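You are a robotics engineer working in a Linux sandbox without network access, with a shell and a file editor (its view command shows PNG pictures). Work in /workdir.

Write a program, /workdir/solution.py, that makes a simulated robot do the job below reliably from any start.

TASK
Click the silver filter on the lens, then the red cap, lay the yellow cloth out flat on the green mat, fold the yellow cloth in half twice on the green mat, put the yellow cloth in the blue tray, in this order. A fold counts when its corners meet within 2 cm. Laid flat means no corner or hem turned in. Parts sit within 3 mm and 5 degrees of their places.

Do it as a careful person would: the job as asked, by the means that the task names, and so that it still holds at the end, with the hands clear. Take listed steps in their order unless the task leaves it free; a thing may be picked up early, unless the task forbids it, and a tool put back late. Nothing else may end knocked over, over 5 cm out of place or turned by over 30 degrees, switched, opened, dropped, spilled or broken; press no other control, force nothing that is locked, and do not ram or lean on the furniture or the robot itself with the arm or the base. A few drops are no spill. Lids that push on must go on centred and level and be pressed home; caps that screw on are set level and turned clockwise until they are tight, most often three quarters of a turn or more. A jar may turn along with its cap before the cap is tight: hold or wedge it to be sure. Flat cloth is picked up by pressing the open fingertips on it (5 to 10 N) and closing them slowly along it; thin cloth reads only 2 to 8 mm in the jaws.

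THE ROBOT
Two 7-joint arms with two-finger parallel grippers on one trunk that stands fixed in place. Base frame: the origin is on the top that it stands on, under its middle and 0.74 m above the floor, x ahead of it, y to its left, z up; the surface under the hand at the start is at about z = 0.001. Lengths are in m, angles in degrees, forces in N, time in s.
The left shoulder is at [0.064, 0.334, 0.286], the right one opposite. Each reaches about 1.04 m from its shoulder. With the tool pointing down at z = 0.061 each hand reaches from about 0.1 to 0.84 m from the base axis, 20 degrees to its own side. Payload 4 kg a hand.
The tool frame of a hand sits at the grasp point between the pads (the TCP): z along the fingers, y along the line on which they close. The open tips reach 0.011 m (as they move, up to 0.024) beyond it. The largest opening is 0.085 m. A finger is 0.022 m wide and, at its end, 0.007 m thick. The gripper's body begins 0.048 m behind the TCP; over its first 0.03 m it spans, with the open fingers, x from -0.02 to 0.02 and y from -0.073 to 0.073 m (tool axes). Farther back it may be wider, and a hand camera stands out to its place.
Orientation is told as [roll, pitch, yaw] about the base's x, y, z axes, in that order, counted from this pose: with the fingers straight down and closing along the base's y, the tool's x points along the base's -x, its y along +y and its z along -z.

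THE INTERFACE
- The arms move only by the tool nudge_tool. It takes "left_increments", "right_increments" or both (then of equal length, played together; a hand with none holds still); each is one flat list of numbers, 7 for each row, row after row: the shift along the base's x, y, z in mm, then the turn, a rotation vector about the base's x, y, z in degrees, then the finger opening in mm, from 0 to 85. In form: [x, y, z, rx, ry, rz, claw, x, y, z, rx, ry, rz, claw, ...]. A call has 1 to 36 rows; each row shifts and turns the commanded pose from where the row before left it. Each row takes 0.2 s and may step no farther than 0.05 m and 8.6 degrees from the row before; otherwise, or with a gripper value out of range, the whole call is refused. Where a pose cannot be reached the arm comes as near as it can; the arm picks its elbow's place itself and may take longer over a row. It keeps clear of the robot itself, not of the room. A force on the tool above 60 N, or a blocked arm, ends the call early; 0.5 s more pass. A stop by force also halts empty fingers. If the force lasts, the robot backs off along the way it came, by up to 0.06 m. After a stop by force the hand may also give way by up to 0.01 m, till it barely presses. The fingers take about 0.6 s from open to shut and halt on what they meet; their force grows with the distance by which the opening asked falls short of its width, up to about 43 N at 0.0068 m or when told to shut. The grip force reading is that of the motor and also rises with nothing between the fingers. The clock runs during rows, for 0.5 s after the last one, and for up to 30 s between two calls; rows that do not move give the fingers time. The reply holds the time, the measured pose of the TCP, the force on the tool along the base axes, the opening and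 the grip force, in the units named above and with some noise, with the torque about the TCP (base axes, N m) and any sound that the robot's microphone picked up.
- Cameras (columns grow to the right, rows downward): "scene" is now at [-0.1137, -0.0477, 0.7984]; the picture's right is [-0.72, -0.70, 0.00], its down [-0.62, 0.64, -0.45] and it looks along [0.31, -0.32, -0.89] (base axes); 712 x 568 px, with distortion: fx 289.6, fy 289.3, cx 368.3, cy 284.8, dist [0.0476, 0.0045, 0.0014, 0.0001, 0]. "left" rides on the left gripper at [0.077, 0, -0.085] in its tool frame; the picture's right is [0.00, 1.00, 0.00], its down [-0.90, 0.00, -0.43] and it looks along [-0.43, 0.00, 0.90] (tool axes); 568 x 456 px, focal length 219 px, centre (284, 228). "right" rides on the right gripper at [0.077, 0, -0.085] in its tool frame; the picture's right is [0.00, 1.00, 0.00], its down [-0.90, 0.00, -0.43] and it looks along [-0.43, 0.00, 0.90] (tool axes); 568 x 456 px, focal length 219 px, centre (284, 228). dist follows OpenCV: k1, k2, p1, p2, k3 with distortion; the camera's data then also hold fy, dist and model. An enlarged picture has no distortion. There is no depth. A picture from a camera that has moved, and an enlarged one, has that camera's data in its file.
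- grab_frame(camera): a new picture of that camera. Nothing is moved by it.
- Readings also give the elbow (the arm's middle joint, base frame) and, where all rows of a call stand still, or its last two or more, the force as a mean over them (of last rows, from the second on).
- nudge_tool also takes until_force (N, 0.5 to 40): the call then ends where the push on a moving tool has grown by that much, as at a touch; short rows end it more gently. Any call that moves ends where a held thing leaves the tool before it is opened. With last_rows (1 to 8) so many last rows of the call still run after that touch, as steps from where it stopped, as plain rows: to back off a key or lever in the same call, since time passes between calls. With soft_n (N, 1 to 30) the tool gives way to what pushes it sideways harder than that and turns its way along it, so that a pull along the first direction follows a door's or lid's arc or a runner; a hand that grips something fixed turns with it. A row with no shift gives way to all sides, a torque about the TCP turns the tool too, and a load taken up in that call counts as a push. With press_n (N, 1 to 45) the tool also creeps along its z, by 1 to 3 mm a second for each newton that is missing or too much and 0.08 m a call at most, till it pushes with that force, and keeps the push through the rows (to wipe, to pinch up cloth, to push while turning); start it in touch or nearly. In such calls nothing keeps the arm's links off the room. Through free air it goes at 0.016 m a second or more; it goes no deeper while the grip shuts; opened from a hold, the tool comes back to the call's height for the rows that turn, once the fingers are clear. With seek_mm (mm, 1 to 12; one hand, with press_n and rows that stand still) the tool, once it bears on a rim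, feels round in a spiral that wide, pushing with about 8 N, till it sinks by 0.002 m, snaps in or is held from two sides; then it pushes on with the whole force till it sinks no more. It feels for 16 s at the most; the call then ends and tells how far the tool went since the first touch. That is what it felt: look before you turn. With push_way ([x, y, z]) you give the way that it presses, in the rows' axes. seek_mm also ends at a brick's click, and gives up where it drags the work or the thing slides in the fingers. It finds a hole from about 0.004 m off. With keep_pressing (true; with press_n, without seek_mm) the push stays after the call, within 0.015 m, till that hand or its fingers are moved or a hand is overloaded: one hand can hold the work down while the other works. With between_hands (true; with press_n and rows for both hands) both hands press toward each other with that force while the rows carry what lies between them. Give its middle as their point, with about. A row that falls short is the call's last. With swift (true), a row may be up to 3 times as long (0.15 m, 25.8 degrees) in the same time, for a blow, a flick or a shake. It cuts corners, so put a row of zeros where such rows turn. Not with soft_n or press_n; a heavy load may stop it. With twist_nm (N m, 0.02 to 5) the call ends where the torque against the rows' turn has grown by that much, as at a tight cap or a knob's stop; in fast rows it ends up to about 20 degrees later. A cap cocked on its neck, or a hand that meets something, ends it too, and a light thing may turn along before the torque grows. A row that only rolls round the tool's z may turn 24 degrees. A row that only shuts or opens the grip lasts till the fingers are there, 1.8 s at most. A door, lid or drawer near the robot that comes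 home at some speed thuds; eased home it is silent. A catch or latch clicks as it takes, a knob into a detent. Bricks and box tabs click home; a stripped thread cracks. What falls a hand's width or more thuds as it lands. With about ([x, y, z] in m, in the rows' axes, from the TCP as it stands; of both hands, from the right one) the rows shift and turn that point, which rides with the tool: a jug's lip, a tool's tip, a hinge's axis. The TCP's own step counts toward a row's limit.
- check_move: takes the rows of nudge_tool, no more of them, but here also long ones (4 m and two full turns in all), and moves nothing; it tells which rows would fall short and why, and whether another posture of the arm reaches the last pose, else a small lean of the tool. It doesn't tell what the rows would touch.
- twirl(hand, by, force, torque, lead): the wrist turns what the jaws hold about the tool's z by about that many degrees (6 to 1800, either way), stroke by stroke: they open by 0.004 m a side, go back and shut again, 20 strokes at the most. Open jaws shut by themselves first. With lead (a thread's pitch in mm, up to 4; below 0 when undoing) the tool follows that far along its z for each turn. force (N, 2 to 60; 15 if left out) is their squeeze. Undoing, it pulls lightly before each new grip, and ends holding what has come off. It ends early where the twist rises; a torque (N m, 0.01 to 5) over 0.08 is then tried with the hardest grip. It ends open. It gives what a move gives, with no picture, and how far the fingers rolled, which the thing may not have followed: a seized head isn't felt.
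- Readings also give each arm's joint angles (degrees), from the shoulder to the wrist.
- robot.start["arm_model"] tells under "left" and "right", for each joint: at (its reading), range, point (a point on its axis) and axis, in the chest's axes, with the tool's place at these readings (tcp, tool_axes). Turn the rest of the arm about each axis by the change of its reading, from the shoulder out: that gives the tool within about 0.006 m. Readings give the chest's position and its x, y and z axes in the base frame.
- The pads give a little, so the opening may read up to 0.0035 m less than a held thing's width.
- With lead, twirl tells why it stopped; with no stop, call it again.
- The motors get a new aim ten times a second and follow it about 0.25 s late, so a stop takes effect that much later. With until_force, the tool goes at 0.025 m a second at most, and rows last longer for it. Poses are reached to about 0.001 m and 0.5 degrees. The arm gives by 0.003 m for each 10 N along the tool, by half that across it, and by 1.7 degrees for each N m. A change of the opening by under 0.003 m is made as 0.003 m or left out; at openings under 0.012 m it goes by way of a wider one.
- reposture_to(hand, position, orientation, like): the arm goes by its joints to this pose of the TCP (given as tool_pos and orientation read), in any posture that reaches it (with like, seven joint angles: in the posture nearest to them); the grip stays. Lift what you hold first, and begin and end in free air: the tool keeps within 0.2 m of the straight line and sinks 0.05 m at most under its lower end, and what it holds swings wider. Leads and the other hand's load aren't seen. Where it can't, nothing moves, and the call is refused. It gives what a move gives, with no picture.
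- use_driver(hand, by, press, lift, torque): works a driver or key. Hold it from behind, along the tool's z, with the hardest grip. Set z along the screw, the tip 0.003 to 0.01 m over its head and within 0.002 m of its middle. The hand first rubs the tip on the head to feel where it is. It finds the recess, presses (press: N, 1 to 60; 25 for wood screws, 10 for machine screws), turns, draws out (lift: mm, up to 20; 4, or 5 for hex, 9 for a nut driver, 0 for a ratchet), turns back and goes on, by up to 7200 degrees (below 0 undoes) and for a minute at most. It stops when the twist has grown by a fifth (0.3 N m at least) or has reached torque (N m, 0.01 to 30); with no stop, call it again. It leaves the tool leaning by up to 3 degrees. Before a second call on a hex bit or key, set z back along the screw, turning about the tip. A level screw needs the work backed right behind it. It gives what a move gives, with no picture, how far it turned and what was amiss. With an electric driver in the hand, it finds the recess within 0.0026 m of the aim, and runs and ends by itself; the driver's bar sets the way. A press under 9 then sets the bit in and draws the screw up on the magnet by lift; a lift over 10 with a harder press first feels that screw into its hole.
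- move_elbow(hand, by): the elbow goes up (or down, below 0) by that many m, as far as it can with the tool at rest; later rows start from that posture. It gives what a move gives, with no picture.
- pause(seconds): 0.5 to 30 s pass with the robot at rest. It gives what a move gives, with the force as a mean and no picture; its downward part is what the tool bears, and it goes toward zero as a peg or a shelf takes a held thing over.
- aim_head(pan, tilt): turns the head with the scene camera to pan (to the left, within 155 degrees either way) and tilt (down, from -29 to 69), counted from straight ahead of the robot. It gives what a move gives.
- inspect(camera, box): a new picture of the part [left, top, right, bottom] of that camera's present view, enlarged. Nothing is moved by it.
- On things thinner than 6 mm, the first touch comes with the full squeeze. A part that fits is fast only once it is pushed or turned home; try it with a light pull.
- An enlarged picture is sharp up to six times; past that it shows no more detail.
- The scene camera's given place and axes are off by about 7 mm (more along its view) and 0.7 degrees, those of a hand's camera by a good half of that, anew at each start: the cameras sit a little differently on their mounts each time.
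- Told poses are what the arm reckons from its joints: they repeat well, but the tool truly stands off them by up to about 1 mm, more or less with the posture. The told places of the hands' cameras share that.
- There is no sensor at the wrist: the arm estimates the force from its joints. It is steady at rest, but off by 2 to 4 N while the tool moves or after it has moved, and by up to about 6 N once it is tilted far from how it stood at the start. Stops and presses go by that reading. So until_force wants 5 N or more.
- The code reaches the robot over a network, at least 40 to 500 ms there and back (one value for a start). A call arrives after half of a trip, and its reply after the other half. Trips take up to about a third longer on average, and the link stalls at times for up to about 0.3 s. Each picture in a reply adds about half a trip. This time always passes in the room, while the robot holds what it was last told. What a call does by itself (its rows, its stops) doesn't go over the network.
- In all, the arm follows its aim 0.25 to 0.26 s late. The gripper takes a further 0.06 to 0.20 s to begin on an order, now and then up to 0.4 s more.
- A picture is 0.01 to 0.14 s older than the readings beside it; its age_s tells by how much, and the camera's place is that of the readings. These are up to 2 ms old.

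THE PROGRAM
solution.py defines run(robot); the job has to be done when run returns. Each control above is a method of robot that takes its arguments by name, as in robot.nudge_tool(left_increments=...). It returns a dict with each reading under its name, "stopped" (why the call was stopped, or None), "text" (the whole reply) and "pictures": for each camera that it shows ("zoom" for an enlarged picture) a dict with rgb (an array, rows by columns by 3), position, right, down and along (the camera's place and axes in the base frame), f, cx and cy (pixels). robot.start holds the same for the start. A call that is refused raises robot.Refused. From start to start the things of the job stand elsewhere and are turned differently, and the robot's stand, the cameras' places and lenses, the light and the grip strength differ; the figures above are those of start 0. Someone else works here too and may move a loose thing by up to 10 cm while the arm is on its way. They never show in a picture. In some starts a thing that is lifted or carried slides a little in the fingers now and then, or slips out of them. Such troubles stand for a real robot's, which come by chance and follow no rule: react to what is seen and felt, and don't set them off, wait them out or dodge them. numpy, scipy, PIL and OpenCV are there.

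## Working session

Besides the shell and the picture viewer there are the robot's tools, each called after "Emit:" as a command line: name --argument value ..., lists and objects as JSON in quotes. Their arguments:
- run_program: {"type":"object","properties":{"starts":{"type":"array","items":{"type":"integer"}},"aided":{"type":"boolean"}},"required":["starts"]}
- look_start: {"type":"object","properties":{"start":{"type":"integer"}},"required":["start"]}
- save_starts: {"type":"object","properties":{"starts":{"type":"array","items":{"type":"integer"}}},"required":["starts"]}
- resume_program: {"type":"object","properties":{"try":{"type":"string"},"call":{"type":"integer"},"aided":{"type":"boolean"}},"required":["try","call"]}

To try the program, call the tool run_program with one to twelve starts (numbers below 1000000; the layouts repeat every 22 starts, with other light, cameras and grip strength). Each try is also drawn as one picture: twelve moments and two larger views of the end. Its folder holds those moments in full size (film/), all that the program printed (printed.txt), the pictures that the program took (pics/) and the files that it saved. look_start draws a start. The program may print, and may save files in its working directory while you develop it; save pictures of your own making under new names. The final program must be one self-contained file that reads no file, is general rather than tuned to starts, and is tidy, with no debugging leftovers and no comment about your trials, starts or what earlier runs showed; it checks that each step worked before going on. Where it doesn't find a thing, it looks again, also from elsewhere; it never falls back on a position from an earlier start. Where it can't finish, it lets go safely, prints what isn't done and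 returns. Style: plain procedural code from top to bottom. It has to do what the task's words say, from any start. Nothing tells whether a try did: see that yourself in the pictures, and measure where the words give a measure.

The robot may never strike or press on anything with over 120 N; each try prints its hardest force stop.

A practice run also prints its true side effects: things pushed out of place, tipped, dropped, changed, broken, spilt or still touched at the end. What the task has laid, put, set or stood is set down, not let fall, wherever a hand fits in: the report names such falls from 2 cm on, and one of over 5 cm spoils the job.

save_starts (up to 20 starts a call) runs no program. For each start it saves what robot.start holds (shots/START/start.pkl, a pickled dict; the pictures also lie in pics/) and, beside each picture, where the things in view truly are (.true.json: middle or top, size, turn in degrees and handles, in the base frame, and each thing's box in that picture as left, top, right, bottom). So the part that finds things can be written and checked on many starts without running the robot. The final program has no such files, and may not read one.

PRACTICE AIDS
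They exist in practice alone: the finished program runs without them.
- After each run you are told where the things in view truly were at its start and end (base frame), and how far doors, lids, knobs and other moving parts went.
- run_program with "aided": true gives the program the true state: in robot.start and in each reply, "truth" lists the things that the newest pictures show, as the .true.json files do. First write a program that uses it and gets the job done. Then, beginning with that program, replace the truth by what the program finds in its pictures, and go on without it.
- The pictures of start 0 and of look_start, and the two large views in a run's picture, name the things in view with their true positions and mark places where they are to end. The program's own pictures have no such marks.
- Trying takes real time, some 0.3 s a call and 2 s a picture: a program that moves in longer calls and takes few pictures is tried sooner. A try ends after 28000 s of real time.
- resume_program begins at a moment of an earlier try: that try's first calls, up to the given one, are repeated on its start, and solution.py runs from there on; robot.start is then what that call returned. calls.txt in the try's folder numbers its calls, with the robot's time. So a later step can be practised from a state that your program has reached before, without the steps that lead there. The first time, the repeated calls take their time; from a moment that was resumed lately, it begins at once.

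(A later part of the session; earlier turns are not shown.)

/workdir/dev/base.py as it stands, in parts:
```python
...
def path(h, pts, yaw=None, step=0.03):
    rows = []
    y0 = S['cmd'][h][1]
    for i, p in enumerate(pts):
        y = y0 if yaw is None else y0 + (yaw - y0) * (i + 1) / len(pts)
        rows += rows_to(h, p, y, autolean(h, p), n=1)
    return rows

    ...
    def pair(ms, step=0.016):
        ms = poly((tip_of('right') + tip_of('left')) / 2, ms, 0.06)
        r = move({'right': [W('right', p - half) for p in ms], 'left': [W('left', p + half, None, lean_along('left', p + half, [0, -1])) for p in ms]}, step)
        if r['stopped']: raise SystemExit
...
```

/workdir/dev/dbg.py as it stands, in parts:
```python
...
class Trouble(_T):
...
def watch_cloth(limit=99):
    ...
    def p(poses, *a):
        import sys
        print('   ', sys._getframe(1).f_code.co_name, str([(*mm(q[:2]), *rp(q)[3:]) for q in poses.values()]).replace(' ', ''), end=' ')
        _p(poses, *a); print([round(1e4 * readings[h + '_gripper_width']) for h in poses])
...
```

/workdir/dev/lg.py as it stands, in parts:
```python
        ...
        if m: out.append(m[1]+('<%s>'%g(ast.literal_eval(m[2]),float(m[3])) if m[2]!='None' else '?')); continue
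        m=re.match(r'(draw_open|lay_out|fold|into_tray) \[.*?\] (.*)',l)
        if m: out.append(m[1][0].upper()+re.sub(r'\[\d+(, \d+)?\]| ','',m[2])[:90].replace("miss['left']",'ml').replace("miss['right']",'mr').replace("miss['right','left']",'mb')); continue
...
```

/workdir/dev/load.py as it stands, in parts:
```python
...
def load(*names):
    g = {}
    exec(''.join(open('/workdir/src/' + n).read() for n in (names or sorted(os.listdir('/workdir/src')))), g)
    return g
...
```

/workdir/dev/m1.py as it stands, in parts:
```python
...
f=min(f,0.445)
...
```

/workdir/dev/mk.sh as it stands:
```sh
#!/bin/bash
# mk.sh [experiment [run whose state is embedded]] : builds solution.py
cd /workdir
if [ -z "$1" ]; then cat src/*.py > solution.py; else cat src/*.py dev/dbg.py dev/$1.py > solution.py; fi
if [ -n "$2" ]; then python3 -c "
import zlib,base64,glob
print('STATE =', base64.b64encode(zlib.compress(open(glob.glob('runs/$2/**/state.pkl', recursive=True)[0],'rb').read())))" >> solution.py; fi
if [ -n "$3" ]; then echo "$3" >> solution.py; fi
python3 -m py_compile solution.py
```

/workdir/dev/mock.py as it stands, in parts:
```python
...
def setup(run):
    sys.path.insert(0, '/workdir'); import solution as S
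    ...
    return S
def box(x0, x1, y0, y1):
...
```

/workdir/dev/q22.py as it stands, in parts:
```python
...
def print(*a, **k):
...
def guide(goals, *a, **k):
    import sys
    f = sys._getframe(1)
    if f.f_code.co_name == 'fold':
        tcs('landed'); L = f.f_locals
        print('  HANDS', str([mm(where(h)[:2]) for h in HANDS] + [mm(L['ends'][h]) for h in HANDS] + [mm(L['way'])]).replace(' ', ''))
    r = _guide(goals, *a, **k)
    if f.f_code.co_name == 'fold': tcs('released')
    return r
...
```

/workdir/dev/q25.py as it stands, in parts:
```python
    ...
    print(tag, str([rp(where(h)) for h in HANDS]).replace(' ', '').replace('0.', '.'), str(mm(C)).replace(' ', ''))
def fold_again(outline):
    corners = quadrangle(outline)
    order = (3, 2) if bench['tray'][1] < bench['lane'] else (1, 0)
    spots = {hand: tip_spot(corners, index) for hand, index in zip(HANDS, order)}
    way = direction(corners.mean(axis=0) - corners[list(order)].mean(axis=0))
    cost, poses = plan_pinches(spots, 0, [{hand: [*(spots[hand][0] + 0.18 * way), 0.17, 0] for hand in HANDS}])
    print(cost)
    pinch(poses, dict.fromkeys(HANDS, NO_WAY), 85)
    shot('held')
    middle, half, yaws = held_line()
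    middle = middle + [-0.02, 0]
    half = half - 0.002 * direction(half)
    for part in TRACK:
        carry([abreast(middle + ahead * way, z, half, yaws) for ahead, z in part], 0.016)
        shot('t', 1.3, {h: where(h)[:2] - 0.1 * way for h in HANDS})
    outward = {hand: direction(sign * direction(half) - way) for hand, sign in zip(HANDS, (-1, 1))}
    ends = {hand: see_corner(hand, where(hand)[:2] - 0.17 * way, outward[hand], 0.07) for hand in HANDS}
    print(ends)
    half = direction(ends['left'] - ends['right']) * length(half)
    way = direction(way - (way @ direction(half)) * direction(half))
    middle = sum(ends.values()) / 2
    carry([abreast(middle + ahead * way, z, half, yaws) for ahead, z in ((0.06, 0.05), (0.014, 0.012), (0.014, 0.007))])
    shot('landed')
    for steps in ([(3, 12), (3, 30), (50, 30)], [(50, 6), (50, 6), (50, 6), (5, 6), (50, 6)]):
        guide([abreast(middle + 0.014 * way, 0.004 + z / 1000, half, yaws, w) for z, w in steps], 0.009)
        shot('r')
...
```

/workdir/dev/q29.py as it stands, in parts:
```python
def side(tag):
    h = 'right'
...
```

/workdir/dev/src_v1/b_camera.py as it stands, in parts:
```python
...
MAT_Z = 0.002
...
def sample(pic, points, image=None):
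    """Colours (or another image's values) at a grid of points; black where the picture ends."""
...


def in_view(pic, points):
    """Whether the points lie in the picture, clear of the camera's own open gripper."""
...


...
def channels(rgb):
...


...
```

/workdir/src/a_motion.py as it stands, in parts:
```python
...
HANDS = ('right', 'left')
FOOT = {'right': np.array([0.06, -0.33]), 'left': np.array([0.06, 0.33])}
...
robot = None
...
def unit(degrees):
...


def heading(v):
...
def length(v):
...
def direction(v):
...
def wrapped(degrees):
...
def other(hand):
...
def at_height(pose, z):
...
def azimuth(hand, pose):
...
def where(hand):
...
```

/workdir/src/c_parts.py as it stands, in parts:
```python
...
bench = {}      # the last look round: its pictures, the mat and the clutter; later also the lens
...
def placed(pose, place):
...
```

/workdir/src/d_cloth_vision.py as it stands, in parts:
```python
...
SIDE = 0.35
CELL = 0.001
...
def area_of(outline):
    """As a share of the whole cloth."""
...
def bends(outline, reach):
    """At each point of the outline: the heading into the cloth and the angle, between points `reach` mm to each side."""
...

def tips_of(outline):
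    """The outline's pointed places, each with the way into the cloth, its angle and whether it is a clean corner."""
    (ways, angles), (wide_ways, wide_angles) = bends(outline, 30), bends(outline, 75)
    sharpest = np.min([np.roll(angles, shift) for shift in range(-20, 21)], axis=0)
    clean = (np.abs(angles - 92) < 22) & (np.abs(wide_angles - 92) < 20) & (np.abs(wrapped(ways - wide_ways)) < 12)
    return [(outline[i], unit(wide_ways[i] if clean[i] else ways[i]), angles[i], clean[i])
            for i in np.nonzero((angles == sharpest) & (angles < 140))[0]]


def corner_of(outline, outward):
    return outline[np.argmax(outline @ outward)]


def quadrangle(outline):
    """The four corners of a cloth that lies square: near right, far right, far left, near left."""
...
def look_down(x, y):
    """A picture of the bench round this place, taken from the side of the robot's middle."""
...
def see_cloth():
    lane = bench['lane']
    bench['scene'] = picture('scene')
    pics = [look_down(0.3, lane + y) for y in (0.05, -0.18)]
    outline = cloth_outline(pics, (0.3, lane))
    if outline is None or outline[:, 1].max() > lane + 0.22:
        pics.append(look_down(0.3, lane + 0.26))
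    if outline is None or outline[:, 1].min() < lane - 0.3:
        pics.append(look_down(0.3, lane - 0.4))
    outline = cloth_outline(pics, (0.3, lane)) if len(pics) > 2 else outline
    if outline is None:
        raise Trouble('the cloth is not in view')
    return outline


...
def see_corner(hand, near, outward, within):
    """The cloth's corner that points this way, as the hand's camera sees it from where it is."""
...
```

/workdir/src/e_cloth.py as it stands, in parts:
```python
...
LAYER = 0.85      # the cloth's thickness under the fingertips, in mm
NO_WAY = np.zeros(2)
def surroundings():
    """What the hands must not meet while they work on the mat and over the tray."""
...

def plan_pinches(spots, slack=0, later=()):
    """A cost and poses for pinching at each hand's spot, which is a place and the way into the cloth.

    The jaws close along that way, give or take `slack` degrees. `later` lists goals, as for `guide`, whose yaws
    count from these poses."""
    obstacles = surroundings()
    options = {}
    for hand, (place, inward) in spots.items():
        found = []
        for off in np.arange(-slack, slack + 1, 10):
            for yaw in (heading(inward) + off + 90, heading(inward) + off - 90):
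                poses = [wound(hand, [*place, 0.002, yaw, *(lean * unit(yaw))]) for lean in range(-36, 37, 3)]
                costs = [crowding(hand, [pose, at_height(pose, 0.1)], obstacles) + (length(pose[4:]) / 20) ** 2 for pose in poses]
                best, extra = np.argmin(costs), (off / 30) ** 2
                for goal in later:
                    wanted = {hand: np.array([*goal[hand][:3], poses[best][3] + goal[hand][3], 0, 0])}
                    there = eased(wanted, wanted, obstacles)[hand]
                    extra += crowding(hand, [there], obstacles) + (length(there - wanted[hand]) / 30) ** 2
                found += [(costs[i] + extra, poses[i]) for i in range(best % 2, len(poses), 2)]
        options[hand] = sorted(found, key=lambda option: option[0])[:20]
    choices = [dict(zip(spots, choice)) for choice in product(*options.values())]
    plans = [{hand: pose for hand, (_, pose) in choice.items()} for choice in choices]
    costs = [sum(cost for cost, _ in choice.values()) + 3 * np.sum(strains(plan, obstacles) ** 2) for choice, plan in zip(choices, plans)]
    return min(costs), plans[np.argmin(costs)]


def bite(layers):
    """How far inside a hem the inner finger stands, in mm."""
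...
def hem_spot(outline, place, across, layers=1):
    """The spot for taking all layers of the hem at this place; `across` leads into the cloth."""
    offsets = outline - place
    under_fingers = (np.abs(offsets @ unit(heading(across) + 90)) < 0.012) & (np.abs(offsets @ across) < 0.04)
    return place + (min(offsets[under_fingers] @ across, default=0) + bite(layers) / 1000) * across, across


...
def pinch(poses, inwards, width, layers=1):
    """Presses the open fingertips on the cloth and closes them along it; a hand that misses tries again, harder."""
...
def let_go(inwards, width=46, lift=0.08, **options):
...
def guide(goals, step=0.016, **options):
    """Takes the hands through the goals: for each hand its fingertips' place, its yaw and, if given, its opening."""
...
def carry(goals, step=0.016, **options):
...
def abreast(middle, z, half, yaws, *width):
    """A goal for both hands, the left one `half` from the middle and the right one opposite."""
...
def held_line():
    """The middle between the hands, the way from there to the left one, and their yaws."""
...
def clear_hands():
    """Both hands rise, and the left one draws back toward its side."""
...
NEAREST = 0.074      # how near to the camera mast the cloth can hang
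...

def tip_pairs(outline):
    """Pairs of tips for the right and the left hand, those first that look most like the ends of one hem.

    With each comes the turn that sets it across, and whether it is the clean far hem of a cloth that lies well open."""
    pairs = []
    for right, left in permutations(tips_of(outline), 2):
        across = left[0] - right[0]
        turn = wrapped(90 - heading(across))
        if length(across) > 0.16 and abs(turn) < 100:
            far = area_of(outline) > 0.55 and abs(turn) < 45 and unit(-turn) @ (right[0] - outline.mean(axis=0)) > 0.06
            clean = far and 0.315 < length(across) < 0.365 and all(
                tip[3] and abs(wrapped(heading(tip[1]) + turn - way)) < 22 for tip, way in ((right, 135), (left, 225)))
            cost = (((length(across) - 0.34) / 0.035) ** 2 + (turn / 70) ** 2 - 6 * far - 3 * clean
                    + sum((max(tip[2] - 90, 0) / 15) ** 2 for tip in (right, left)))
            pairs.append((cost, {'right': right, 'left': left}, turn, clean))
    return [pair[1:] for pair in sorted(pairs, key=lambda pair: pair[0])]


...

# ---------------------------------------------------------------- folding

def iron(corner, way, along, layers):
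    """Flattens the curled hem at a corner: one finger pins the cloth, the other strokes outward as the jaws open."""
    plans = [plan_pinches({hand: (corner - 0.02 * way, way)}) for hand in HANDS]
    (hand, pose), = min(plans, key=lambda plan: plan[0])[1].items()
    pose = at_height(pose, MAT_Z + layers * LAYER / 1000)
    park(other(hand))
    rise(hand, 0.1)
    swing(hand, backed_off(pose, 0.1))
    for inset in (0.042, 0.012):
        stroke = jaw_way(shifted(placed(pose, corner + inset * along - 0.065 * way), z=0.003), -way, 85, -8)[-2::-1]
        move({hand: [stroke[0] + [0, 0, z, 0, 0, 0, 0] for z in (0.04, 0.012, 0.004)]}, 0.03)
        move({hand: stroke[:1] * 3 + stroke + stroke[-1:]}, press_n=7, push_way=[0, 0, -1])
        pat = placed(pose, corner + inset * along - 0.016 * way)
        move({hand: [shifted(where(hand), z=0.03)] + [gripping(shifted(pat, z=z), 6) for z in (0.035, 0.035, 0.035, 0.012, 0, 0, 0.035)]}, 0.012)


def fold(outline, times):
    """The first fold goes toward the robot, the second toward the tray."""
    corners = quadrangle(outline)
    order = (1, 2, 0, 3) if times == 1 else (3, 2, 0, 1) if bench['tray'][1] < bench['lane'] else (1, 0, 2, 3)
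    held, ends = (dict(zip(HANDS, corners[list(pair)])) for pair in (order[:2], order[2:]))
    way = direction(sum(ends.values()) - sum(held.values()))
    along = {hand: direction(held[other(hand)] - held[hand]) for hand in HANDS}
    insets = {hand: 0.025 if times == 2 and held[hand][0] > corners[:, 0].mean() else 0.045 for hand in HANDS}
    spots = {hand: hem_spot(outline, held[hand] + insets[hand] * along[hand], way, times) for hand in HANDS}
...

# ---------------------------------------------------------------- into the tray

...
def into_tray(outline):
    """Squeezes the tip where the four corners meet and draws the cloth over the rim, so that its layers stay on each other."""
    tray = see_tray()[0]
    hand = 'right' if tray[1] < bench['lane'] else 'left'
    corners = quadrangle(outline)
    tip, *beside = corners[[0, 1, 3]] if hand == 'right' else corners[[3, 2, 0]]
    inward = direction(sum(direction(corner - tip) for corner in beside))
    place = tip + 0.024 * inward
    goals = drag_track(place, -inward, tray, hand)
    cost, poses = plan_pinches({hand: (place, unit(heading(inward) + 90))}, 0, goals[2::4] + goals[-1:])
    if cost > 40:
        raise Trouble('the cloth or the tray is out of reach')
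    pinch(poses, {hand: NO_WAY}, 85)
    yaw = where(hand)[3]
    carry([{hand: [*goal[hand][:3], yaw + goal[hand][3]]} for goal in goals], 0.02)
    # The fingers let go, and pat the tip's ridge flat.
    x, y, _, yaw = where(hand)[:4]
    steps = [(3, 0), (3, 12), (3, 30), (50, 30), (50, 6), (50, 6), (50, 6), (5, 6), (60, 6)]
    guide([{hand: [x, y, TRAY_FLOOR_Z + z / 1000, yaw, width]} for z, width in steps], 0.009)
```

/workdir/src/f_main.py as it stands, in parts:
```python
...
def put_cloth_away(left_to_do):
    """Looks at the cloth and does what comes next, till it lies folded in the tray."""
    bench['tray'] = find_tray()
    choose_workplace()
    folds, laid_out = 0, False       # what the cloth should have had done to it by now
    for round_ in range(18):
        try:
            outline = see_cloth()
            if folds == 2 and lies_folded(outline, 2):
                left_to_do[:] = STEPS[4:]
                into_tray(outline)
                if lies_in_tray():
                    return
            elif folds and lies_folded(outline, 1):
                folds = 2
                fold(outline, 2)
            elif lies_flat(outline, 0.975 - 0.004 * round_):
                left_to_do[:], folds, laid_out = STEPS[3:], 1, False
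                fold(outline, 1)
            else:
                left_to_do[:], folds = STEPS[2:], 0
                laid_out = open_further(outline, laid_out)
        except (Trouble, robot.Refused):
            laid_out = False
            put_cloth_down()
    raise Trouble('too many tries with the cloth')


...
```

```bash
cd /workdir; cp -r src dev/src_v3; python3 - <<'E'
import re
p='src/d_cloth_vision.py'; s=open(p).read()
s=s.replace('''def tips_of(outline):
    """The outline's pointed places, each with the way into the cloth, its angle and whether it is a clean corner."""
''','''def is_smooth(corner, way):
    """Whether the last look at the cloth shows no fold or wrinkle just inside this corner; `way` is its heading."""
    a, b = np.mgrid[0.012:0.066:CELL, 0.012:0.066:CELL][..., None]
    points = np.dstack([corner + a * unit(way - 45) + b * unit(way + 45), np.full_like(a, 0.004)])
    pic = min(bench['views'], key=lambda pic: length(pic['position'][:2] - corner) - in_view(pic, points).all())
    shade = np.log(cv2.GaussianBlur(sum(channels(sample(pic, points))[:2]), (0, 0), 2))
    return np.percentile(np.hypot(*np.gradient(shade)), 93) < 0.01


def tips_of(outline):
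    """The outline's pointed places, each with the way into the cloth, its angle and whether it is a clean, flat corner."""
''')
s=s.replace('''    clean = (np.abs(angles - 92) < 22) & (np.abs(wide_angles - 92) < 20) & (np.abs(wrapped(ways - wide_ways)) < 12)
    return [(outline[i], unit(wide_ways[i] if clean[i] else ways[i]), angles[i], clean[i])
''','''    square = (np.abs(angles - 92) < 22) & (np.abs(wide_angles - 92) < 20) & (np.abs(wrapped(ways - wide_ways)) < 12)
    return [(outline[i], unit(wide_ways[i] if square[i] else ways[i]), angles[i], square[i] and is_smooth(outline[i], wide_ways[i]))
''')
s=s.replace('''    pics = [look_down(0.3, lane + y) for y in (0.05, -0.18)]
''','''    pics = bench['views'] = [look_down(0.3, lane + y) for y in (0.05, -0.18)]
''')
open(p,'w').write(s)

p='src/e_cloth.py'; s=open(p).read()
s=s.replace('''def plan_pinches(spots, slack=0, later=()):
    """A cost and poses for pinching at each hand's spot, which is a place and the way into the cloth.

    The jaws close along that way, give or take `slack` degrees. `later` lists goals, as for `guide`, whose yaws
    count from these poses."""
    obstacles = surroundings()
    options = {}
    for hand, (place, inward) in spots.items():
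''','''def plan_pinches(spots, later=()):
    """A cost and poses for pinching at each hand's spot: a place, the way that the jaws close, and its slack in degrees.

    `later` lists goals, as for `guide`, whose yaws count from these poses."""
    obstacles = surroundings()
    options = {}
    for hand, (place, inward, slack) in spots.items():
''')
s=s.replace("+ bite(layers) / 1000) * across, across\n","+ bite(layers) / 1000) * across, across, 0\n")
a=s.index('def tip_pairs'); b=s.index('# ---------------------------------------------------------------- folding')
s=s[:a]+'''def tip_pairs(outline, spent):
    """Pairs of tips for the right and the left hand, those first that look most like the ends of one hem.

    With each comes whether it is the clean far hem of a cloth that lies well open. Pairs near `spent` places rank lower."""
    pairs = []
    for right, left in permutations(tips_of(outline), 2):
        across = left[0] - right[0]
        turn, span = wrapped(90 - heading(across)), length(across)
        if span > 0.16 and abs(turn) < 100:
            far = area_of(outline) > 0.55 and abs(turn) < 45 and unit(-turn) @ (right[0] - outline.mean(axis=0)) > 0.06
            ready = far and 0.315 < span < 0.365 and all(
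                tip[3] and abs(wrapped(heading(tip[1]) + turn - way)) < 22 for tip, way in ((right, 135), (left, 225)))
            cost = (((span - 0.34) / (0.03 if span > 0.34 else 0.05)) ** 2 + (turn / 70) ** 2 - 4 * far - 3 * ready
                    + sum((max(tip[2] - 90, 0) / 17) ** 2 - 3 * tip[3] for tip in (right, left))
                    + 4 * sum(np.linalg.norm(places - [right[0], left[0]], axis=1).max() < 0.09 for places in spent))
            pairs.append((cost, {'right': right, 'left': left}, ready))
    return [pair[1:] for pair in sorted(pairs, key=lambda pair: pair[0])]


def grip_at(hand, outline, tip, toward):
    """How the hand takes the cloth at a tip: a clean corner by the hem that leads `toward` the other hand, else from above.

    Gives the spot, the way that the cloth runs on from there, and how much of the hem the grip gives up."""
    place, inward, _, clean = tip
    along, across = sorted((unit(heading(inward) + bend) for bend in (45, -45)), key=lambda hem: -hem @ toward)
    grips = [(hem_spot(outline, place + 0.028 * along, across), along, 0.028)] if clean else []
    grips += [((place + depth * inward, inward, 40), toward, 0.7 * depth) for depth in (0.045, 0.07, 0.095)]
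    return next((grip for grip in grips if plan_pinches({hand: grip[0]})[0] < 4), grips[-1])


def hem_ways(spots):
    """The way into the cloth for each hand that takes a hem; a spot with slack is pinched from above."""
    return {hand: NO_WAY if slack else inward for hand, (_, inward, slack) in spots.items()}


def lay_along(track, outline, tips):
    """Takes the cloth at two tips, stretches it and carries it through the track's x and z; tells whether they were in reach."""
    across = direction(tips['left'][0] - tips['right'][0])
    spots, turns, taut = {}, {}, SIDE
    for hand, sign in zip(HANDS, (1, -1)):
        spots[hand], along, inset = grip_at(hand, outline, tips[hand], sign * across)
        turns[hand] = wrapped(90 - heading(sign * along))
        taut -= inset

    def goals(width, yaws):
        return [abreast(np.array([x, bench['lane']]), z, np.array([0, width / 2]), yaws) for x, z in track]

    cost, poses = plan_pinches(spots, goals(taut, turns)[1::len(track) - 2])
    if cost > 20:
        return False
    pinch(poses, hem_ways(spots), 44)
    middle, half, yaws = held_line()
    carry([abreast(middle, 0.08, half, yaws)])
    if length(half) < taut / 2:
        carry([abreast(middle, 0.08, direction(half) * taut / 2, yaws)], 0.003, until_force=7)
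    carry(goals(2 * length(held_line()[1]) - 0.004, {hand: yaws[hand] + turns[hand] for hand in HANDS}))
    return True


def open_further(outline, spent, laid_out):
    """Lifts the cloth by two tips till it hangs free and lays it down again; tells whether it was laid out for good.

    A cloth that is ready for it, and was not just laid out, is laid away from the robot. Else it is laid toward the robot,
    on a way that is shallow at first, so that the mat combs the two free corners out to the far side."""
    far, near = bench['far'], max(bench['far'] - SIDE, NEAREST)
    away = [(0.3, 0.3), (near, 0.36), (near, 0.335), (far - 0.045, 0.04), (far - 0.025, 0.012), (far - 0.025, 0.005)]
    toward = [(0.3, 0.2), (far + 0.015, 0.34), (far + 0.015, 0.29), (far - 0.075, 0.247), (far - 0.218, 0.17),
              (max(far - 0.315, 0.125), 0.015)]
    for tips, ready in tip_pairs(outline, spent[-4:])[:6]:
        spent.append(np.array([tips[hand][0] for hand in HANDS]))
        if ready and not laid_out and lay_along(away, outline, tips):
            spent.clear()
            let_go(dict.fromkeys(HANDS, unit(180)))
            return True
        if lay_along(toward, outline, tips):
            spent[-1] = np.array([where(hand)[:2] for hand in HANDS])
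            let_go(dict.fromkeys(HANDS, NO_WAY), 48, press_n=4, push_way=[0, 0, -1])
            return False
        spent.pop()
    return untwist(outline)


def untwist(outline):
    """One hand lifts the cloth by a tip till it hangs free, and draws it across the mat."""
    hand = min(HANDS, key=lambda hand: abs(FOOT[hand][1] - bench['lane'] + 0.05))
    away = np.sign(bench['lane'] - bench['lens'][1])
    for tip in sorted(tips_of(outline), key=lambda tip: tip[2] - 40 * tip[3]):
        spots = {hand: grip_at(hand, outline, tip, tip[1])[0]}
        cost, poses = plan_pinches(spots)
        if cost < 10:
            pinch(poses, hem_ways(spots), 44)
            start = where(hand)
            track = [(0, 0.48), (-0.16, 0.48), (-0.16, 0.43), (-0.03, 0.35), (0.15, 0.21), (0.23, 0.015)]
            goals = [at_height(start, 0.1)[:4]]
            for aside, z in track:
                pose = placed(at_height(start, z), (bench['far'] - 0.17, bench['lane'] + away * aside))
                goals.append([*pose[:3], azimuth(hand, pose) + np.clip(start[3] - azimuth(hand, start), 60, 300)])
            carry([{hand: goal} for goal in goals], 0.02)
            let_go({hand: NO_WAY}, 48, press_n=4, push_way=[0, 0, -1])
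            return False
    raise Trouble("the cloth's corners are out of reach")


'''+s[b:]
s=s.replace("def iron(corner, way, along, layers):","def iron(corner, way, along):").replace("{hand: (corner - 0.02 * way, way)}","{hand: (corner - 0.02 * way, way, 0)}").replace("MAT_Z + layers * LAYER / 1000","MAT_Z + 4 * LAYER / 1000")
a=s.index('def fold(outline'); b=s.index('# ---------------------------------------------------------------- into the tray')
s=s[:a]+'''def fold_once(outline):
    """Lifts the cloth by the middles of its side hems, so that its halves hang together, and lays it away from the robot."""
    corners = quadrangle(outline)
    middles = corners[[0, 3]] / 2 + corners[[1, 2]] / 2
    across = direction(middles[1] - middles[0])
    ahead = unit(heading(across) - 90)
    cost, poses = plan_pinches({hand: (middle + sign * 0.025 * across - 0.002 * ahead, ahead, 0)
                                for hand, middle, sign in zip(HANDS, middles, (1, -1))})
    if cost > 40:
        raise Trouble("the cloth's hems are out of reach")
    pinch(poses, dict.fromkeys(HANDS, NO_WAY), 40)
    middle, half, yaws = held_line()
    carry([abreast(middle, 0.04, half, yaws)])
    carry([abreast(middle, 0.04, half + 0.012 * across, yaws)], 0.003, until_force=5)
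    half = direction(half) * (length(held_line()[1]) - 0.001)

    def track(steps):
        return [abreast(np.array([min(bench['far'], 0.44) - back, bench['lane']]), z, half, yaws, *width) for back, z, *width in steps]

    carry([abreast(middle, 0.2, half, yaws)] + track([(0.24, 0.2)]))
    carry(track([(0.24, 0.175), (0.13, 0.11), (0.025, 0.025), (0, 0.009)]))
    guide(track([(0, 0.009, 12), (0, 0.009, 30), (0, 0.052, 30)]), 0.009)
    clear_hands()


def fold_again(outline):
    """Takes both layers at the end away from the tray, and turns that end over onto the other."""
    corners = quadrangle(outline)
    order = (3, 2, 0, 1) if bench['tray'][1] < bench['lane'] else (1, 0, 2, 3)
    held, ends = (dict(zip(HANDS, corners[list(pair)])) for pair in (order[:2], order[2:]))
    way = direction(sum(ends.values()) - sum(held.values()))
    along = {hand: direction(held[other(hand)] - held[hand]) for hand in HANDS}
    insets = {hand: 0.025 if held[hand][0] > corners[:, 0].mean() else 0.045 for hand in HANDS}
    spots = {hand: hem_spot(outline, held[hand] + insets[hand] * along[hand], way, 2) for hand in HANDS}
    cost, poses = plan_pinches(spots, [{hand: [*(spots[hand][0] + 0.15 * way), 0.012, 0] for hand in HANDS}])
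    if cost > 40:
        raise Trouble("the cloth's corners are out of reach")
    pinch(poses, hem_ways(spots), bite(2) + 8, 2)

    def targets(expected, within):
        return {hand: see_corner(hand, expected[hand], way - along[hand], within) for hand in HANDS}

    def between(ends):
        return sum(ends[hand] + insets[hand] * along[hand] for hand in HANDS) / 2

    # Lifted straight up, the cloth draws its other end along, into easy reach.
    middle, half, yaws = held_line()
    carry([abreast(middle - 0.025 * way, 0.24, half, yaws)], 0.02)
    ends = targets({hand: held[hand] + 0.18 * way for hand in HANDS}, 0.06)
    carry([abreast(between(ends) - 0.175 * way, 0.13, half, yaws)], 0.02)
    ends = targets(ends, 0.04)
    half = direction(ends['left'] - ends['right']) * length(half)
    way = direction(way - (way @ direction(half)) * direction(half))
    landing = between(ends) - 0.035 * way

    def stroke(steps):
        return [abreast(landing + ahead / 1000 * way, MAT_Z + 0.004 + z / 1000, half, yaws, *width) for ahead, z, *width in steps]

    carry(stroke([(-100, 107), (0, 7)]))
    # The rear finger tips the standing hem over.
    guide(stroke([(4, 7, 12), (14, 14, 24), (26, 28, 30), (30, 50, 30)]), 0.009)
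    clear_hands()
    for hand, sign in zip(HANDS, (1, -1)):
        iron(ends[hand], way, sign * direction(half))


'''+s[b:]
s=s.replace("{hand: (place, unit(heading(inward) + 90))}, 0, goals","{hand: (place, unit(heading(inward) + 90), 0)}, goals")
open(p,'w').write(s)

p='src/f_main.py'; s=open(p).read()
s=s.replace('''    for round_ in range(18):
''','''    spent, tangled = [], 0
    for round_ in range(24):
''').replace("fold(outline, 2)","fold_again(outline)").replace("fold(outline, 1)","fold_once(outline)")
s=s.replace('''                laid_out = open_further(outline, laid_out)
''','''                tangled = tangled + 1 if area_of(outline) < 0.4 else 0
                laid_out = untwist(outline) if tangled % 4 == 2 else open_further(outline, spent, laid_out)
''')
open(p,'w').write(s)
E
sed -i "s/== 'fold'/== 'fold_again'/g" dev/q22.py
python3 - <<'E'
p='/workdir/dev/dbg.py'; s=open(p).read()
s=s.replace("print('   ', sys._getframe(1).f_code.co_name, str(","f = sys._getframe(1); nm = f.f_code.co_name\n        if nm == 'lay_along': nm = 'lay_out' if f.f_locals['track'][0][1] == 0.3 else 'draw_open'\n        if nm.startswith('fold'): nm = 'fold'\n        print('   ', nm, str(")
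s=s.replace("for q in poses.values()]).replace(' ', ''), end=' ')","for q in poses.values()]).replace(' ', ''), ''.join('h' if np.any(v) else 'f' for v in a[0].values()) if nm in ('draw_open', 'untwist') else '', end=' ')")
open(p,'w').write(s)
p='/workdir/dev/lg.py'; s=open(p).read()
s=s.replace("(draw_open|lay_out|fold|into_tray)","(draw_open|lay_out|fold|into_tray|untwist)")
open(p,'w').write(s)
E
cat dev/mock.py dev/m1.py
```

```text
# kinematic stand-in for quick checks of motion code
import numpy as np, pickle, sys
from scipy.spatial.transform import Rotation as R
class Mock:
    class Refused(Exception): pass
    def __init__(s, S):
        s.S = S; s.t = 0; s.p = {}; s.R = {}; s.w = dict(left=85., right=85.); s.q = {}
        for h in S.HANDS: s.put(h, S.PARKED[h])
        s.start = s.reply()
    def put(s, h, pose):
        A = s.S.tool_axes(pose); s.R[h] = A; s.p[h] = pose[:3] - 0.024 * A[:, 2]; s.q[h] = s.S.elbow_up_joints(h, pose)
    def reply(s):
        r = dict(time=round(s.t, 1), stopped=None, text='', pictures={})
        for h in s.p:
            r[h + '_tool_pos'] = list(s.p[h]); r[h + '_orientation'] = list(R.from_matrix(s.R[h] @ s.S.DOWN).as_euler('xyz', True))
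            r[h + '_gripper_width'] = max(s.w[h] / 1000, 0.004); r[h + '_grip_force'] = 0; r[h + '_force'] = [0, 0, 0]
            r[h + '_joint angles'] = s.q[h]; s.S.readings.update(r); pose = s.S.where(h)
            s.q[h] = s.S.elbow_up_joints(h, pose); r[h + '_joint angles'] = s.q[h]; r[h + '_elbow'] = s.S.arm_points(h, pose)[1]
        return r
    def nudge_tool(s, **k):
        for h in s.p:
            rows = np.reshape(k.get(h + '_increments', []), (-1, 7))
            for row in rows:
                assert np.linalg.norm(row[:3]) <= 50 and np.linalg.norm(row[3:6]) <= 8.6 and 0 <= row[6] <= 85, row
                s.p[h] = s.p[h] + row[:3] / 1000; s.R[h] = R.from_rotvec(row[3:6], degrees=True).as_matrix() @ s.R[h]; s.w[h] = row[6]
            s.t += 0.1 * len(rows)
        r = s.reply(); S = s.S
        print('   mock', [np.round(S.where(h) * [1000, 1000, 1000, 1, 1, 1]).astype(int).tolist() + [int(s.w[h])] for h in S.HANDS], 'strain %.1f' % np.sum(S.strains({h: S.where(h) for h in S.HANDS}, S.surroundings()) ** 2))
        return r
    def reposture_to(s, hand, position, orientation, like):
        s.p[hand] = np.array(position); s.R[hand] = R.from_euler('xyz', orientation, degrees=True).as_matrix() @ s.S.DOWN; s.q[hand] = like
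        return s.reply()
    def move_elbow(s, **k): return s.reply()
    def pause(s, **k): return s.reply()
    def grab_frame(s, **k): return s.reply()
def setup(run):
    sys.path.insert(0, '/workdir'); import solution as S
    b, m = pickle.load(open('/workdir/runs/%s/state.pkl' % run, 'rb')); S.bench.update(b, pics=[])
    S.robot = Mock(S); S.note(S.robot.start); S.opening.update(left=85, right=85); S.cloth_has_moved = lambda: False; S.picture = lambda *a: None; S.print = print
    return S
def box(x0, x1, y0, y1):
    P = np.array([[x0, y0], [x1, y0], [x1, y1], [x0, y1], [x0, y0]])
    return np.vstack([np.linspace(a, b, int(1000 * np.linalg.norm(b - a)), endpoint=False) for a, b in zip(P, P[1:])])
import sys; sys.path.insert(0,'/workdir/dev')
from mock import *
S=setup(sys.argv[1]); S.scene_zoom=lambda *a:0; S.see_corner=lambda h,n,*a:n; l=S.bench['lane']; f=S.bench['far']; print(l,f,S.bench['mat'],S.bench['lens'])
S.see_tray=lambda:(S.bench['tray'],0)
if len(sys.argv)>2:
    S.fold1_mid(box(f-0.352,f,l-0.176,l+0.176)); print()
    S.fold1_v2(box(f-0.352,f,l-0.176,l+0.176)); print()
f=min(f,0.445)
S.fold(box(f-0.17,f+0.006,l-0.176,l+0.176),2); print()
S.into_tray(box(f-0.17,f+0.006,l-0.04,l+0.136))
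```

```bash
cd /workdir; dev/mk.sh; cat > dev/m2.py <<'E'
import sys; sys.path.insert(0,'/workdir/dev')
from mock import *
import cv2, io, contextlib, itertools
D=pickle.load(open('/workdir/my/ds.pkl','rb'))
def use(S,s):
    v=cv2.imdecode(s['view'],1).astype(np.float32)
    def sm(corner,w):
        a,c=np.mgrid[0.012:0.066:0.001,0.012:0.066:0.001][...,None]
        patch=cv2.remap(v,np.float32((corner+a*S.unit(w-45)+c*S.unit(w+45)-s['org'])/0.001),None,cv2.INTER_LINEAR)
        return np.percentile(np.hypot(*np.gradient(np.log(cv2.GaussianBlur(patch[...,0]+patch[...,1],(0,0),2)+1))),93)<0.01
    S.is_smooth=sm
if __name__=='__main__':
  for name,(b,out) in D.items():
    S=setup(name); res=[]; spent=[]
    for k,s in enumerate(out):
        if s['act'] not in('draw_open','lay_out') or not s['C']: continue
        use(S,s); C=np.array(s['C'])[:,:2]/1000
        P=S.tip_pairs(s['O'],spent[-4:])
        if not P: res.append('none'); continue
        tips,ready=P[0]
        d=[np.linalg.norm(C-tips[h][0],axis=1) for h in S.HANDS]
        res.append('%d:%.2f%s%s(%s)'%(k,S.area_of(s['O']),'L' if ready else 'D','+' if (np.argmin(d[0])-np.argmin(d[1]))%2 else '-',','.join('%d%s'%(1000*x.min(),'c'*int(tips[h][3])) for x,h in zip(d,S.HANDS))))
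        if s['act']=='draw_open': spent.append(np.array([[0.14,b['lane']-0.14],[0.14,b['lane']+0.14]]))
    print(name,' '.join(res))
E
python3 dev/m2.py
```

```text
101_start0 0:0.44D+(5c,3) 1:0.87L+(3c,3c) 2:1.03D+(8c,4c) 3:0.89L+(5c,2c) 4:1.03D+(5c,4) 5:0.90L+(2c,2c)
101_start1 0:0.43D+(4c,1) 1:0.85L+(2c,3c)
101_start11 0:0.43D+(3c,3) 1:0.84L+(0c,0c)
101_start13 0:0.43D+(3c,1) 1:0.82L+(1c,1c)
101_start16 0:0.44D+(7c,2) 1:0.79D+(1c,0) 4:0.31D+(1,3c) 5:0.32D+(156,3)
101_start2 0:0.44D+(6c,1) 1:0.86L+(2c,2c)
101_start4 0:0.43D+(2c,3) 1:0.75D+(2c,2)
101_start5 0:0.44D+(5c,1) 1:0.43D+(2c,3c) 2:0.64D+(1c,1) 3:0.83L+(0c,1c)
101_start6 0:0.43D+(6c,1) 1:0.80L+(2c,2c)
101_start8 0:0.44D+(5c,3) 1:0.83L+(2c,1c)
101_start9 0:0.43D+(6c,0) 1:0.42D+(1c,0) 2:0.64D+(1c,1) 3:0.84L+(11c,1c) 4:0.99D+(2,1) 5:0.85L+(1c,1c)
102_start0 0:0.44D+(4c,3) 1:0.84L+(2c,2c)
102_start1 0:0.43D+(5c,0) 1:0.81D+(2c,2)
102_start10 0:0.44D+(2c,1) 1:0.83L+(1c,1c)
102_start11 0:0.43D+(3c,3) 1:0.78L+(1c,1c)
102_start12 0:0.43D+(4c,2) 1:0.42D+(2c,2) 2:0.67D+(42c,2c) 3:0.84L+(2c,1c)
102_start13 0:0.43D+(4c,2) 1:0.82L+(2c,1c)
102_start16 0:0.44D+(6c,2) 1:0.87L+(0c,2c)
102_start2 0:0.44D+(6c,1) 1:0.80L+(1c,0c)
102_start21 0:0.45D+(4,2c) 1:0.42D+(66,2c) 2:0.32D+(19,17) 3:0.32D+(21,15) 4:0.31D+(28,41) 5:0.32D+(16,20) 6:0.37D+(1,1)
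102_start4 0:0.42D+(1c,1) 1:0.80D+(2c,1) 2:0.79L+(2c,2c) 5:0.28D+(2,227) 6:0.29D+(5,74)
102_start6 0:0.43D+(7c,1) 1:0.72D+(2c,7) 2:0.59D+(1c,0) 3:0.84L+(1c,2c)
102_start8 0:0.44D+(5c,2) 1:0.85L+(0c,2c) 3:0.53D+(169c,144) 4:0.24D-(1,76) 5:0.32D-(101,2) 6:0.33D+(3c,2)
103_start0 0:0.44D+(5c,4) 1:0.73D+(2c,2)
103_start1 0:0.43D+(4c,1) 1:0.35D+(2,27) 2:0.29D-(114,2) 3:0.29D-(110c,1) 4:0.28D-(110c,1)
103_start10 0:0.44D+(3c,1) 1:0.81L+(1c,3c)
103_start11 0:0.43D+(3c,1) 1:0.85L+(0c,1c)
103_start13 0:0.43D+(3c,1) 1:0.80L+(2c,1c)
103_start16 0:0.44D+(6c,1) 1:0.73D+(2c,0) 2:0.63D+(1c,2) 3:0.61D+(0c,0) 4:0.60D+(1c,42)
103_start2 0:0.44D+(6c,1) 1:0.85L+(2c,3c)
103_start8 0:0.44D+(5c,2) 1:0.72D+(31,1c) 2:0.73D+(31,3c) 3:0.74D+(2c,2) 4:0.77L+(1c,1c)
104_start0 0:0.44D+(5c,3) 1:0.91L+(2c,0c) 4:0.31D-(61,18c) 5:0.30D-(134c,125)
104_start10 0:0.44D+(2c,2) 1:0.79L+(1c,1c)
104_start11 0:0.43D+(3c,2) 1:0.85L+(0c,0c)
104_start12 0:0.43D+(5c,0) 1:0.83L+(2c,1c)
104_start13 0:0.43D+(4c,2) 1:0.70D+(11,0c) 2:0.68D+(2c,6) 3:0.66D+(3c,10) 4:0.64D+(45,0) 5:0.59D+(64,2c)
104_start2 0:0.44D+(6c,0) 1:0.84L+(1c,3c)
104_start3 0:0.43D+(2c,2) 1:0.79L+(1c,0c)
104_start4 0:0.43D+(2c,1) 1:0.73D+(2c,2) 2:0.78L+(2c,0c)
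104_start5 0:0.44D+(5c,2) 1:0.43D+(2c,2c) 2:0.40D+(2c,20) 3:0.44D+(16,2c) 4:0.89L+(0c,0c) 5:0.96L+(6c,2c)
104_start6 0:0.43D+(6c,1) 1:0.84L+(2c,2c)
```

```bash
cd /workdir; python3 - <<'E'
p='src/d_cloth_vision.py'; s=open(p).read()
a=s.index('def tips_of'); b=s.index('def corner_of')
s=s[:a]+'''def tips_of(outline):
    """The outline's pointed places, each with the way into the cloth, its angle and whether it is a clean corner.

    A square tip may also be a fold's end, unless it is smooth or lies at the far side of a cloth that is well open."""
    (ways, angles), (wide_ways, wide_angles) = bends(outline, 30), bends(outline, 75)
    sharpest = np.min([np.roll(angles, shift) for shift in range(-20, 21)], axis=0)
    square = (np.abs(angles - 92) < 22) & (np.abs(wide_angles - 92) < 20) & (np.abs(wrapped(ways - wide_ways)) < 12)
    far = (area_of(outline) > 0.7) & (outline[:, 0] > outline[:, 0].mean() + 0.06)
    return [(outline[i], unit(wide_ways[i] if square[i] else ways[i]), angles[i],
             square[i] and (far[i] or is_smooth(outline[i], wide_ways[i])))
            for i in np.nonzero((angles == sharpest) & (angles < 140))[0]]


'''+s[b:]
open(p,'w').write(s)
E
dev/mk.sh; cat > dev/m3.py <<'E'
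import sys; sys.path.insert(0,'/workdir/dev')
from m2 import *
for a in sys.argv[1:]:
    name,k,*u=a.split(':'); S=setup(name); s=D[name][1][int(k)]; use(S,s); print(a)
    _p=S.pinch if not hasattr(S,'_p0') else S._p0; S._p0=_p
    def p(poses,inw,*r):
        print('   pinch',{h:np.round(q*[1000,1000,1000,1,1,1]).astype(int).tolist() for h,q in poses.items()},inw)
        with contextlib.redirect_stdout(io.StringIO()): _p(poses,inw,*r)
    S.pinch=p
    print(S.untwist(s['O']) if u else S.open_further(s['O'],[],False))
E
python3 dev/m3.py 102_start0:0 102_start4:0 102_start21:0 104_start13:3 102_start1:1 103_start1:2:u 102_start21:2:u
```

```text
102_start0:0
   pinch {'right': [111, -459, 2, 32, 31, 19], 'left': [333, -294, 2, 108, 0, 0]} {'right': array([ 0.52353232, -0.85200582]), 'left': array([0., 0.])}
   mock [[111, -459, 80, 32, 0, 16, 0], [333, -294, 80, 108, 0, 0, 0]] strain 0.0
   mock [[105, -463, 80, 32, -3, 15, 0], [339, -290, 80, 108, 0, 0, 0]] strain 0.0
   mock [[484, -509, 290, 90, 0, 0, 0], [484, -223, 290, 169, 7, -9, 0]] strain 0.0
   mock [[154, -509, 15, 90, -4, 7, 0], [154, -223, 15, 169, 0, 0, 0]] strain 0.0
   mock [[154, -509, 12, 90, -4, 7, 48], [154, -223, 12, 169, 0, 0, 48]] strain 0.0
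   mock [[154, -509, 92, 90, -1, 1, 48], [154, -223, 92, 169, 0, 0, 48]] strain 0.0
False
102_start4:0
   pinch {'right': [198, -543, 2, 69, 0, 0], 'left': [277, -282, 2, -39, 0, 0]} {'right': array([ 0.93445773, -0.35607409]), 'left': array([0., 0.])}
   mock [[198, -543, 80, 69, 0, 0, 0], [277, -282, 80, -39, 0, 0, 0]] strain 0.0
   mock [[196, -552, 80, 69, 0, 0, 0], [280, -273, 80, -39, 0, 0, 0]] strain 0.0
   mock [[437, -519, 268, 90, 0, 0, 0], [437, -233, 268, -14, 4, -6, 0]] strain 0.0
   mock [[152, -519, 15, 90, -3, 6, 0], [152, -233, 15, -14, -1, -1, 0]] strain 0.0
   mock [[152, -519, 12, 90, -3, 6, 48], [152, -233, 12, -14, -1, -1, 48]] strain 0.0
   mock [[152, -519, 92, 90, 0, 1, 48], [152, -233, 92, -14, -1, -3, 48]] strain 0.0
False
102_start21:0
   pinch {'right': [167, -227, 2, 187, -21, -2], 'left': [206, 39, 2, 262, 0, 0]} {'right': array([0., 0.]), 'left': array([-0.99132577,  0.13142758])}
   mock [[167, -227, 80, 187, -11, -8, 0], [206, 39, 80, 262, 0, 0, 0]] strain 0.0
   mock [[165, -238, 80, 187, -11, -10, 0], [208, 49, 80, 262, 0, 0, 0]] strain 0.0
   mock [[439, -149, 290, 200, 0, 0, 0], [439, 138, 290, 270, 0, 0, 0]] strain 0.0
   mock [[125, -149, 15, 200, -3, -9, 0], [125, 138, 15, 270, -2, 7, 0]] strain 0.0
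   mock [[125, -149, 12, 200, -3, -9, 48], [125, 138, 12, 270, -2, 7, 48]] strain 0.1
   mock [[125, -149, 92, 200, -1, -3, 48], [125, 138, 92, 270, 0, 1, 48]] strain 0.0
False
104_start13:3
   pinch {'right': [392, -437, 2, 101, 0, 0], 'left': [316, -201, 2, 140, 0, 0]} {'right': array([-0.98262887, -0.18558152]), 'left': array([0., 0.])}
   mock [[392, -437, 80, 101, 0, 0, 0], [316, -201, 80, 140, 0, 0, 0]] strain 0.0
   mock [[399, -457, 80, 101, 0, 0, 0], [309, -181, 80, 140, 0, 0, 0]] strain 0.0
   mock [[438, -509, 268, 90, 0, 0, 0], [438, -222, 268, 124, 3, -5, 0]] strain 0.0
   mock [[153, -509, 15, 90, -4, 7, 0], [153, -222, 15, 124, 0, 0, 0]] strain 0.0
   mock [[153, -509, 12, 90, -4, 7, 48], [153, -222, 12, 124, 0, 0, 48]] strain 0.0
   mock [[153, -509, 92, 90, -1, 2, 48], [153, -222, 92, 124, 0, -1, 48]] strain 0.0
False
102_start1:1
   pinch {'right': [429, -480, 2, 281, 0, 0], 'left': [357, -206, 2, 116, 0, 0]} {'right': array([-0.98200943, -0.18883189]), 'left': array([-0.90120176, -0.43339979])}
   mock [[429, -480, 80, 281, 0, 0, 0], [357, -206, 80, 116, 0, 0, 0]] strain 0.0
   mock [[430, -485, 80, 281, 0, 0, 0], [356, -201, 80, 116, 0, 0, 0]] strain 0.0
   mock [[138, -528, 317, 270, -6, 0, 0], [138, -238, 317, 89, -8, -6, 0]] strain 0.1
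   mock [[444, -528, 5, 270, 0, 0, 0], [444, -238, 5, 90, 1, 0, 0]] strain 0.0
   mock [[467, -528, 3, 270, 0, 0, 46], [467, -238, 3, 90, 1, 0, 46]] strain 0.9
   mock [[467, -528, 83, 270, 0, 0, 46], [467, -238, 83, 90, 4, 0, 46]] strain 0.0
True
103_start1:2:u
   pinch {'right': [174, -332, 2, 122, -18, 28]} {'right': array([0., 0.])}
   mock [[299, -223, 480, 151, 2, 1, 0], [330, 280, 330, 90, 0, 0, 85]] strain 0.0
   mock [[299, -613, 15, 106, 0, 0, 0], [330, 280, 330, 90, 0, 0, 85]] strain 0.0
   mock [[299, -613, 12, 106, 0, 0, 48], [330, 280, 330, 90, 0, 0, 85]] strain 0.0
   mock [[299, -613, 92, 106, 0, 0, 48], [330, 280, 330, 90, 0, 0, 85]] strain 0.0
False
102_start21:2:u
   pinch {'right': [89, -173, 2, 211, -18, -11]} {'right': array([0., 0.])}
   mock [[254, -112, 480, 194, 1, 1, 0], [330, 280, 330, 90, 0, 0, 85]] strain 0.0
   mock [[254, 204, 64, 215, 0, 0, 0], [330, 280, 330, 90, 0, 0, 85]] strain 0.6
   mock [[254, 224, 15, 216, 0, 0, 0], [330, 280, 330, 90, 0, 0, 85]] strain 1.2
   mock [[254, 224, 12, 216, 0, 0, 48], [330, 280, 330, 90, 0, 0, 85]] strain 1.2
   mock [[254, 224, 92, 216, 0, 0, 48], [330, 280, 330, 90, 0, 0, 85]] strain 4.3
False
```

```bash
cd /workdir; python3 - <<'E'
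p='src/e_cloth.py'; s=open(p).read()
s=s.replace('''    hand = min(HANDS, key=lambda hand: abs(FOOT[hand][1] - bench['lane'] + 0.05))
    away = np.sign(bench['lane'] - bench['lens'][1])
''','''    away = np.sign(bench['mat'][1] - bench['lens'][1])
    hand = min(HANDS, key=lambda hand: abs(bench['mat'][1] + 0.15 * away - FOOT[hand][1]))
''').replace("(0.15, 0.21), (0.23, 0.015)]","(0.14, 0.21), (0.22, 0.015)]").replace("(bench['far'] - 0.17, bench['lane'] + away * aside)","(bench['far'] - 0.17, bench['mat'][1] + away * aside)").replace("(-0.16, 0.48), (-0.16, 0.43), (-0.03, 0.35)","(-0.17, 0.48), (-0.17, 0.43), (-0.04, 0.35)")
open(p,'w').write(s)
E
dev/mk.sh; python3 dev/m3.py 103_start1:2:u 102_start21:2:u; cat > dev/m1.py <<'E'
import sys; sys.path.insert(0,'/workdir/dev')
from mock import *
S=setup(sys.argv[1]); S.scene_zoom=lambda *a:0; S.see_corner=lambda h,n,*a:n; l=S.bench['lane']; f=S.bench['far']; print(l,f,S.bench['mat'],S.bench['lens'])
S.see_tray=lambda:(S.bench['tray'],0)
S.fold_once(box(f-0.352,f,l-0.176,l+0.176)); print()
f=min(f,0.445)
S.fold_again(box(f-0.17,f+0.006,l-0.176,l+0.176)); print()
S.into_tray(box(f-0.17,f+0.006,l-0.04,l+0.136) if l<-0.2 else box(f-0.17,f+0.006,l-0.136,l+0.04))
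E
python3 dev/m1.py 102_start21 | awk '/strain [1-9]|^$|Error|error/' ; python3 dev/m1.py 102_start11 | awk '/strain [1-9]|^$|Error|error/'; dev/mk.sh q22 "" "LIMIT=9"
```

```text
103_start1:2:u
   pinch {'right': [174, -332, 2, 122, -18, 28]} {'right': array([0., 0.])}
   mock [[299, -259, 480, 145, 3, 1, 0], [330, 280, 330, 90, 0, 0, 85]] strain 0.0
   mock [[299, -649, 15, 104, 0, 0, 0], [330, 280, 330, 90, 0, 0, 85]] strain 0.0
   mock [[299, -649, 12, 104, 0, 0, 48], [330, 280, 330, 90, 0, 0, 85]] strain 0.0
   mock [[299, -649, 92, 104, 0, 0, 48], [330, 280, 330, 90, 0, 0, 85]] strain 0.0
False
102_start21:2:u
   pinch {'left': [89, -173, 2, 191, 0, 0]} {'left': array([0., 0.])}
   mock [[360, -450, 300, 180, 0, 0, 85], [254, -183, 480, 209, 4, -11, 0]] strain 0.0
   mock [[360, -450, 300, 180, 0, 0, 85], [254, 130, 64, 232, 0, 0, 0]] strain 0.0
   mock [[360, -450, 300, 180, 0, 0, 85], [254, 150, 15, 235, 0, 0, 0]] strain 0.0
   mock [[360, -450, 300, 180, 0, 0, 85], [254, 150, 12, 235, 0, 0, 48]] strain 0.0
   mock [[360, -450, 300, 180, 0, 0, 85], [254, 150, 92, 235, 0, 0, 48]] strain 0.0
False



   mock [[320, -255, 72, 360, 0, 0, 48], [430, -255, 72, 180, -3, 0, 48]] strain 3.4
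   mock [[320, -231, 3, 360, 0, -2, 48], [426, -231, 3, 180, -3, -2, 48]] strain 4.8
   mock [[320, -255, 6, 360, 0, -5, 0], [426, -255, 6, 180, -3, -5, 0]] strain 4.3
   mock [[317, -336, 13, 0, -6, -21, 12], [330, 280, 330, 90, 0, 0, 30]] strain 435.0
   mock [[317, -372, -5, 0, -6, -4, 85], [330, 280, 330, 90, 0, 0, 30]] strain 18.9
   mock [[287, -336, 13, 0, -6, -21, 12], [330, 280, 330, 90, 0, 0, 30]] strain 498.1
   mock [[287, -372, -5, 0, -6, -4, 85], [330, 280, 330, 90, 0, 0, 30]] strain 16.7
```

```bash
cd /workdir; python3 - <<'E'
p='src/e_cloth.py'; s=open(p).read()
s=s.replace('''                best, extra = np.argmin(costs), (off / 30) ** 2
''','''                best = np.argmin(costs)
                extra = (off / 30) ** 2 + ((poses[best][3] - azimuth(hand, poses[best]) - 180) / 180) ** 8
''')
open(p,'w').write(s)
E
dev/mk.sh; python3 dev/m1.py 102_start11 | awk '/strain [1-9]|^$|Error|error/'; dev/mk.sh q22 "" "LIMIT=9"
```

```text
   mock [[320, -255, 72, 360, 0, 0, 48], [430, -255, 72, 180, -3, 0, 48]] strain 3.4
   mock [[320, -231, 3, 360, 0, -2, 48], [426, -231, 3, 180, -3, -2, 48]] strain 4.8
   mock [[320, -255, 6, 360, 0, -5, 0], [426, -255, 6, 180, -3, -5, 0]] strain 4.3
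```

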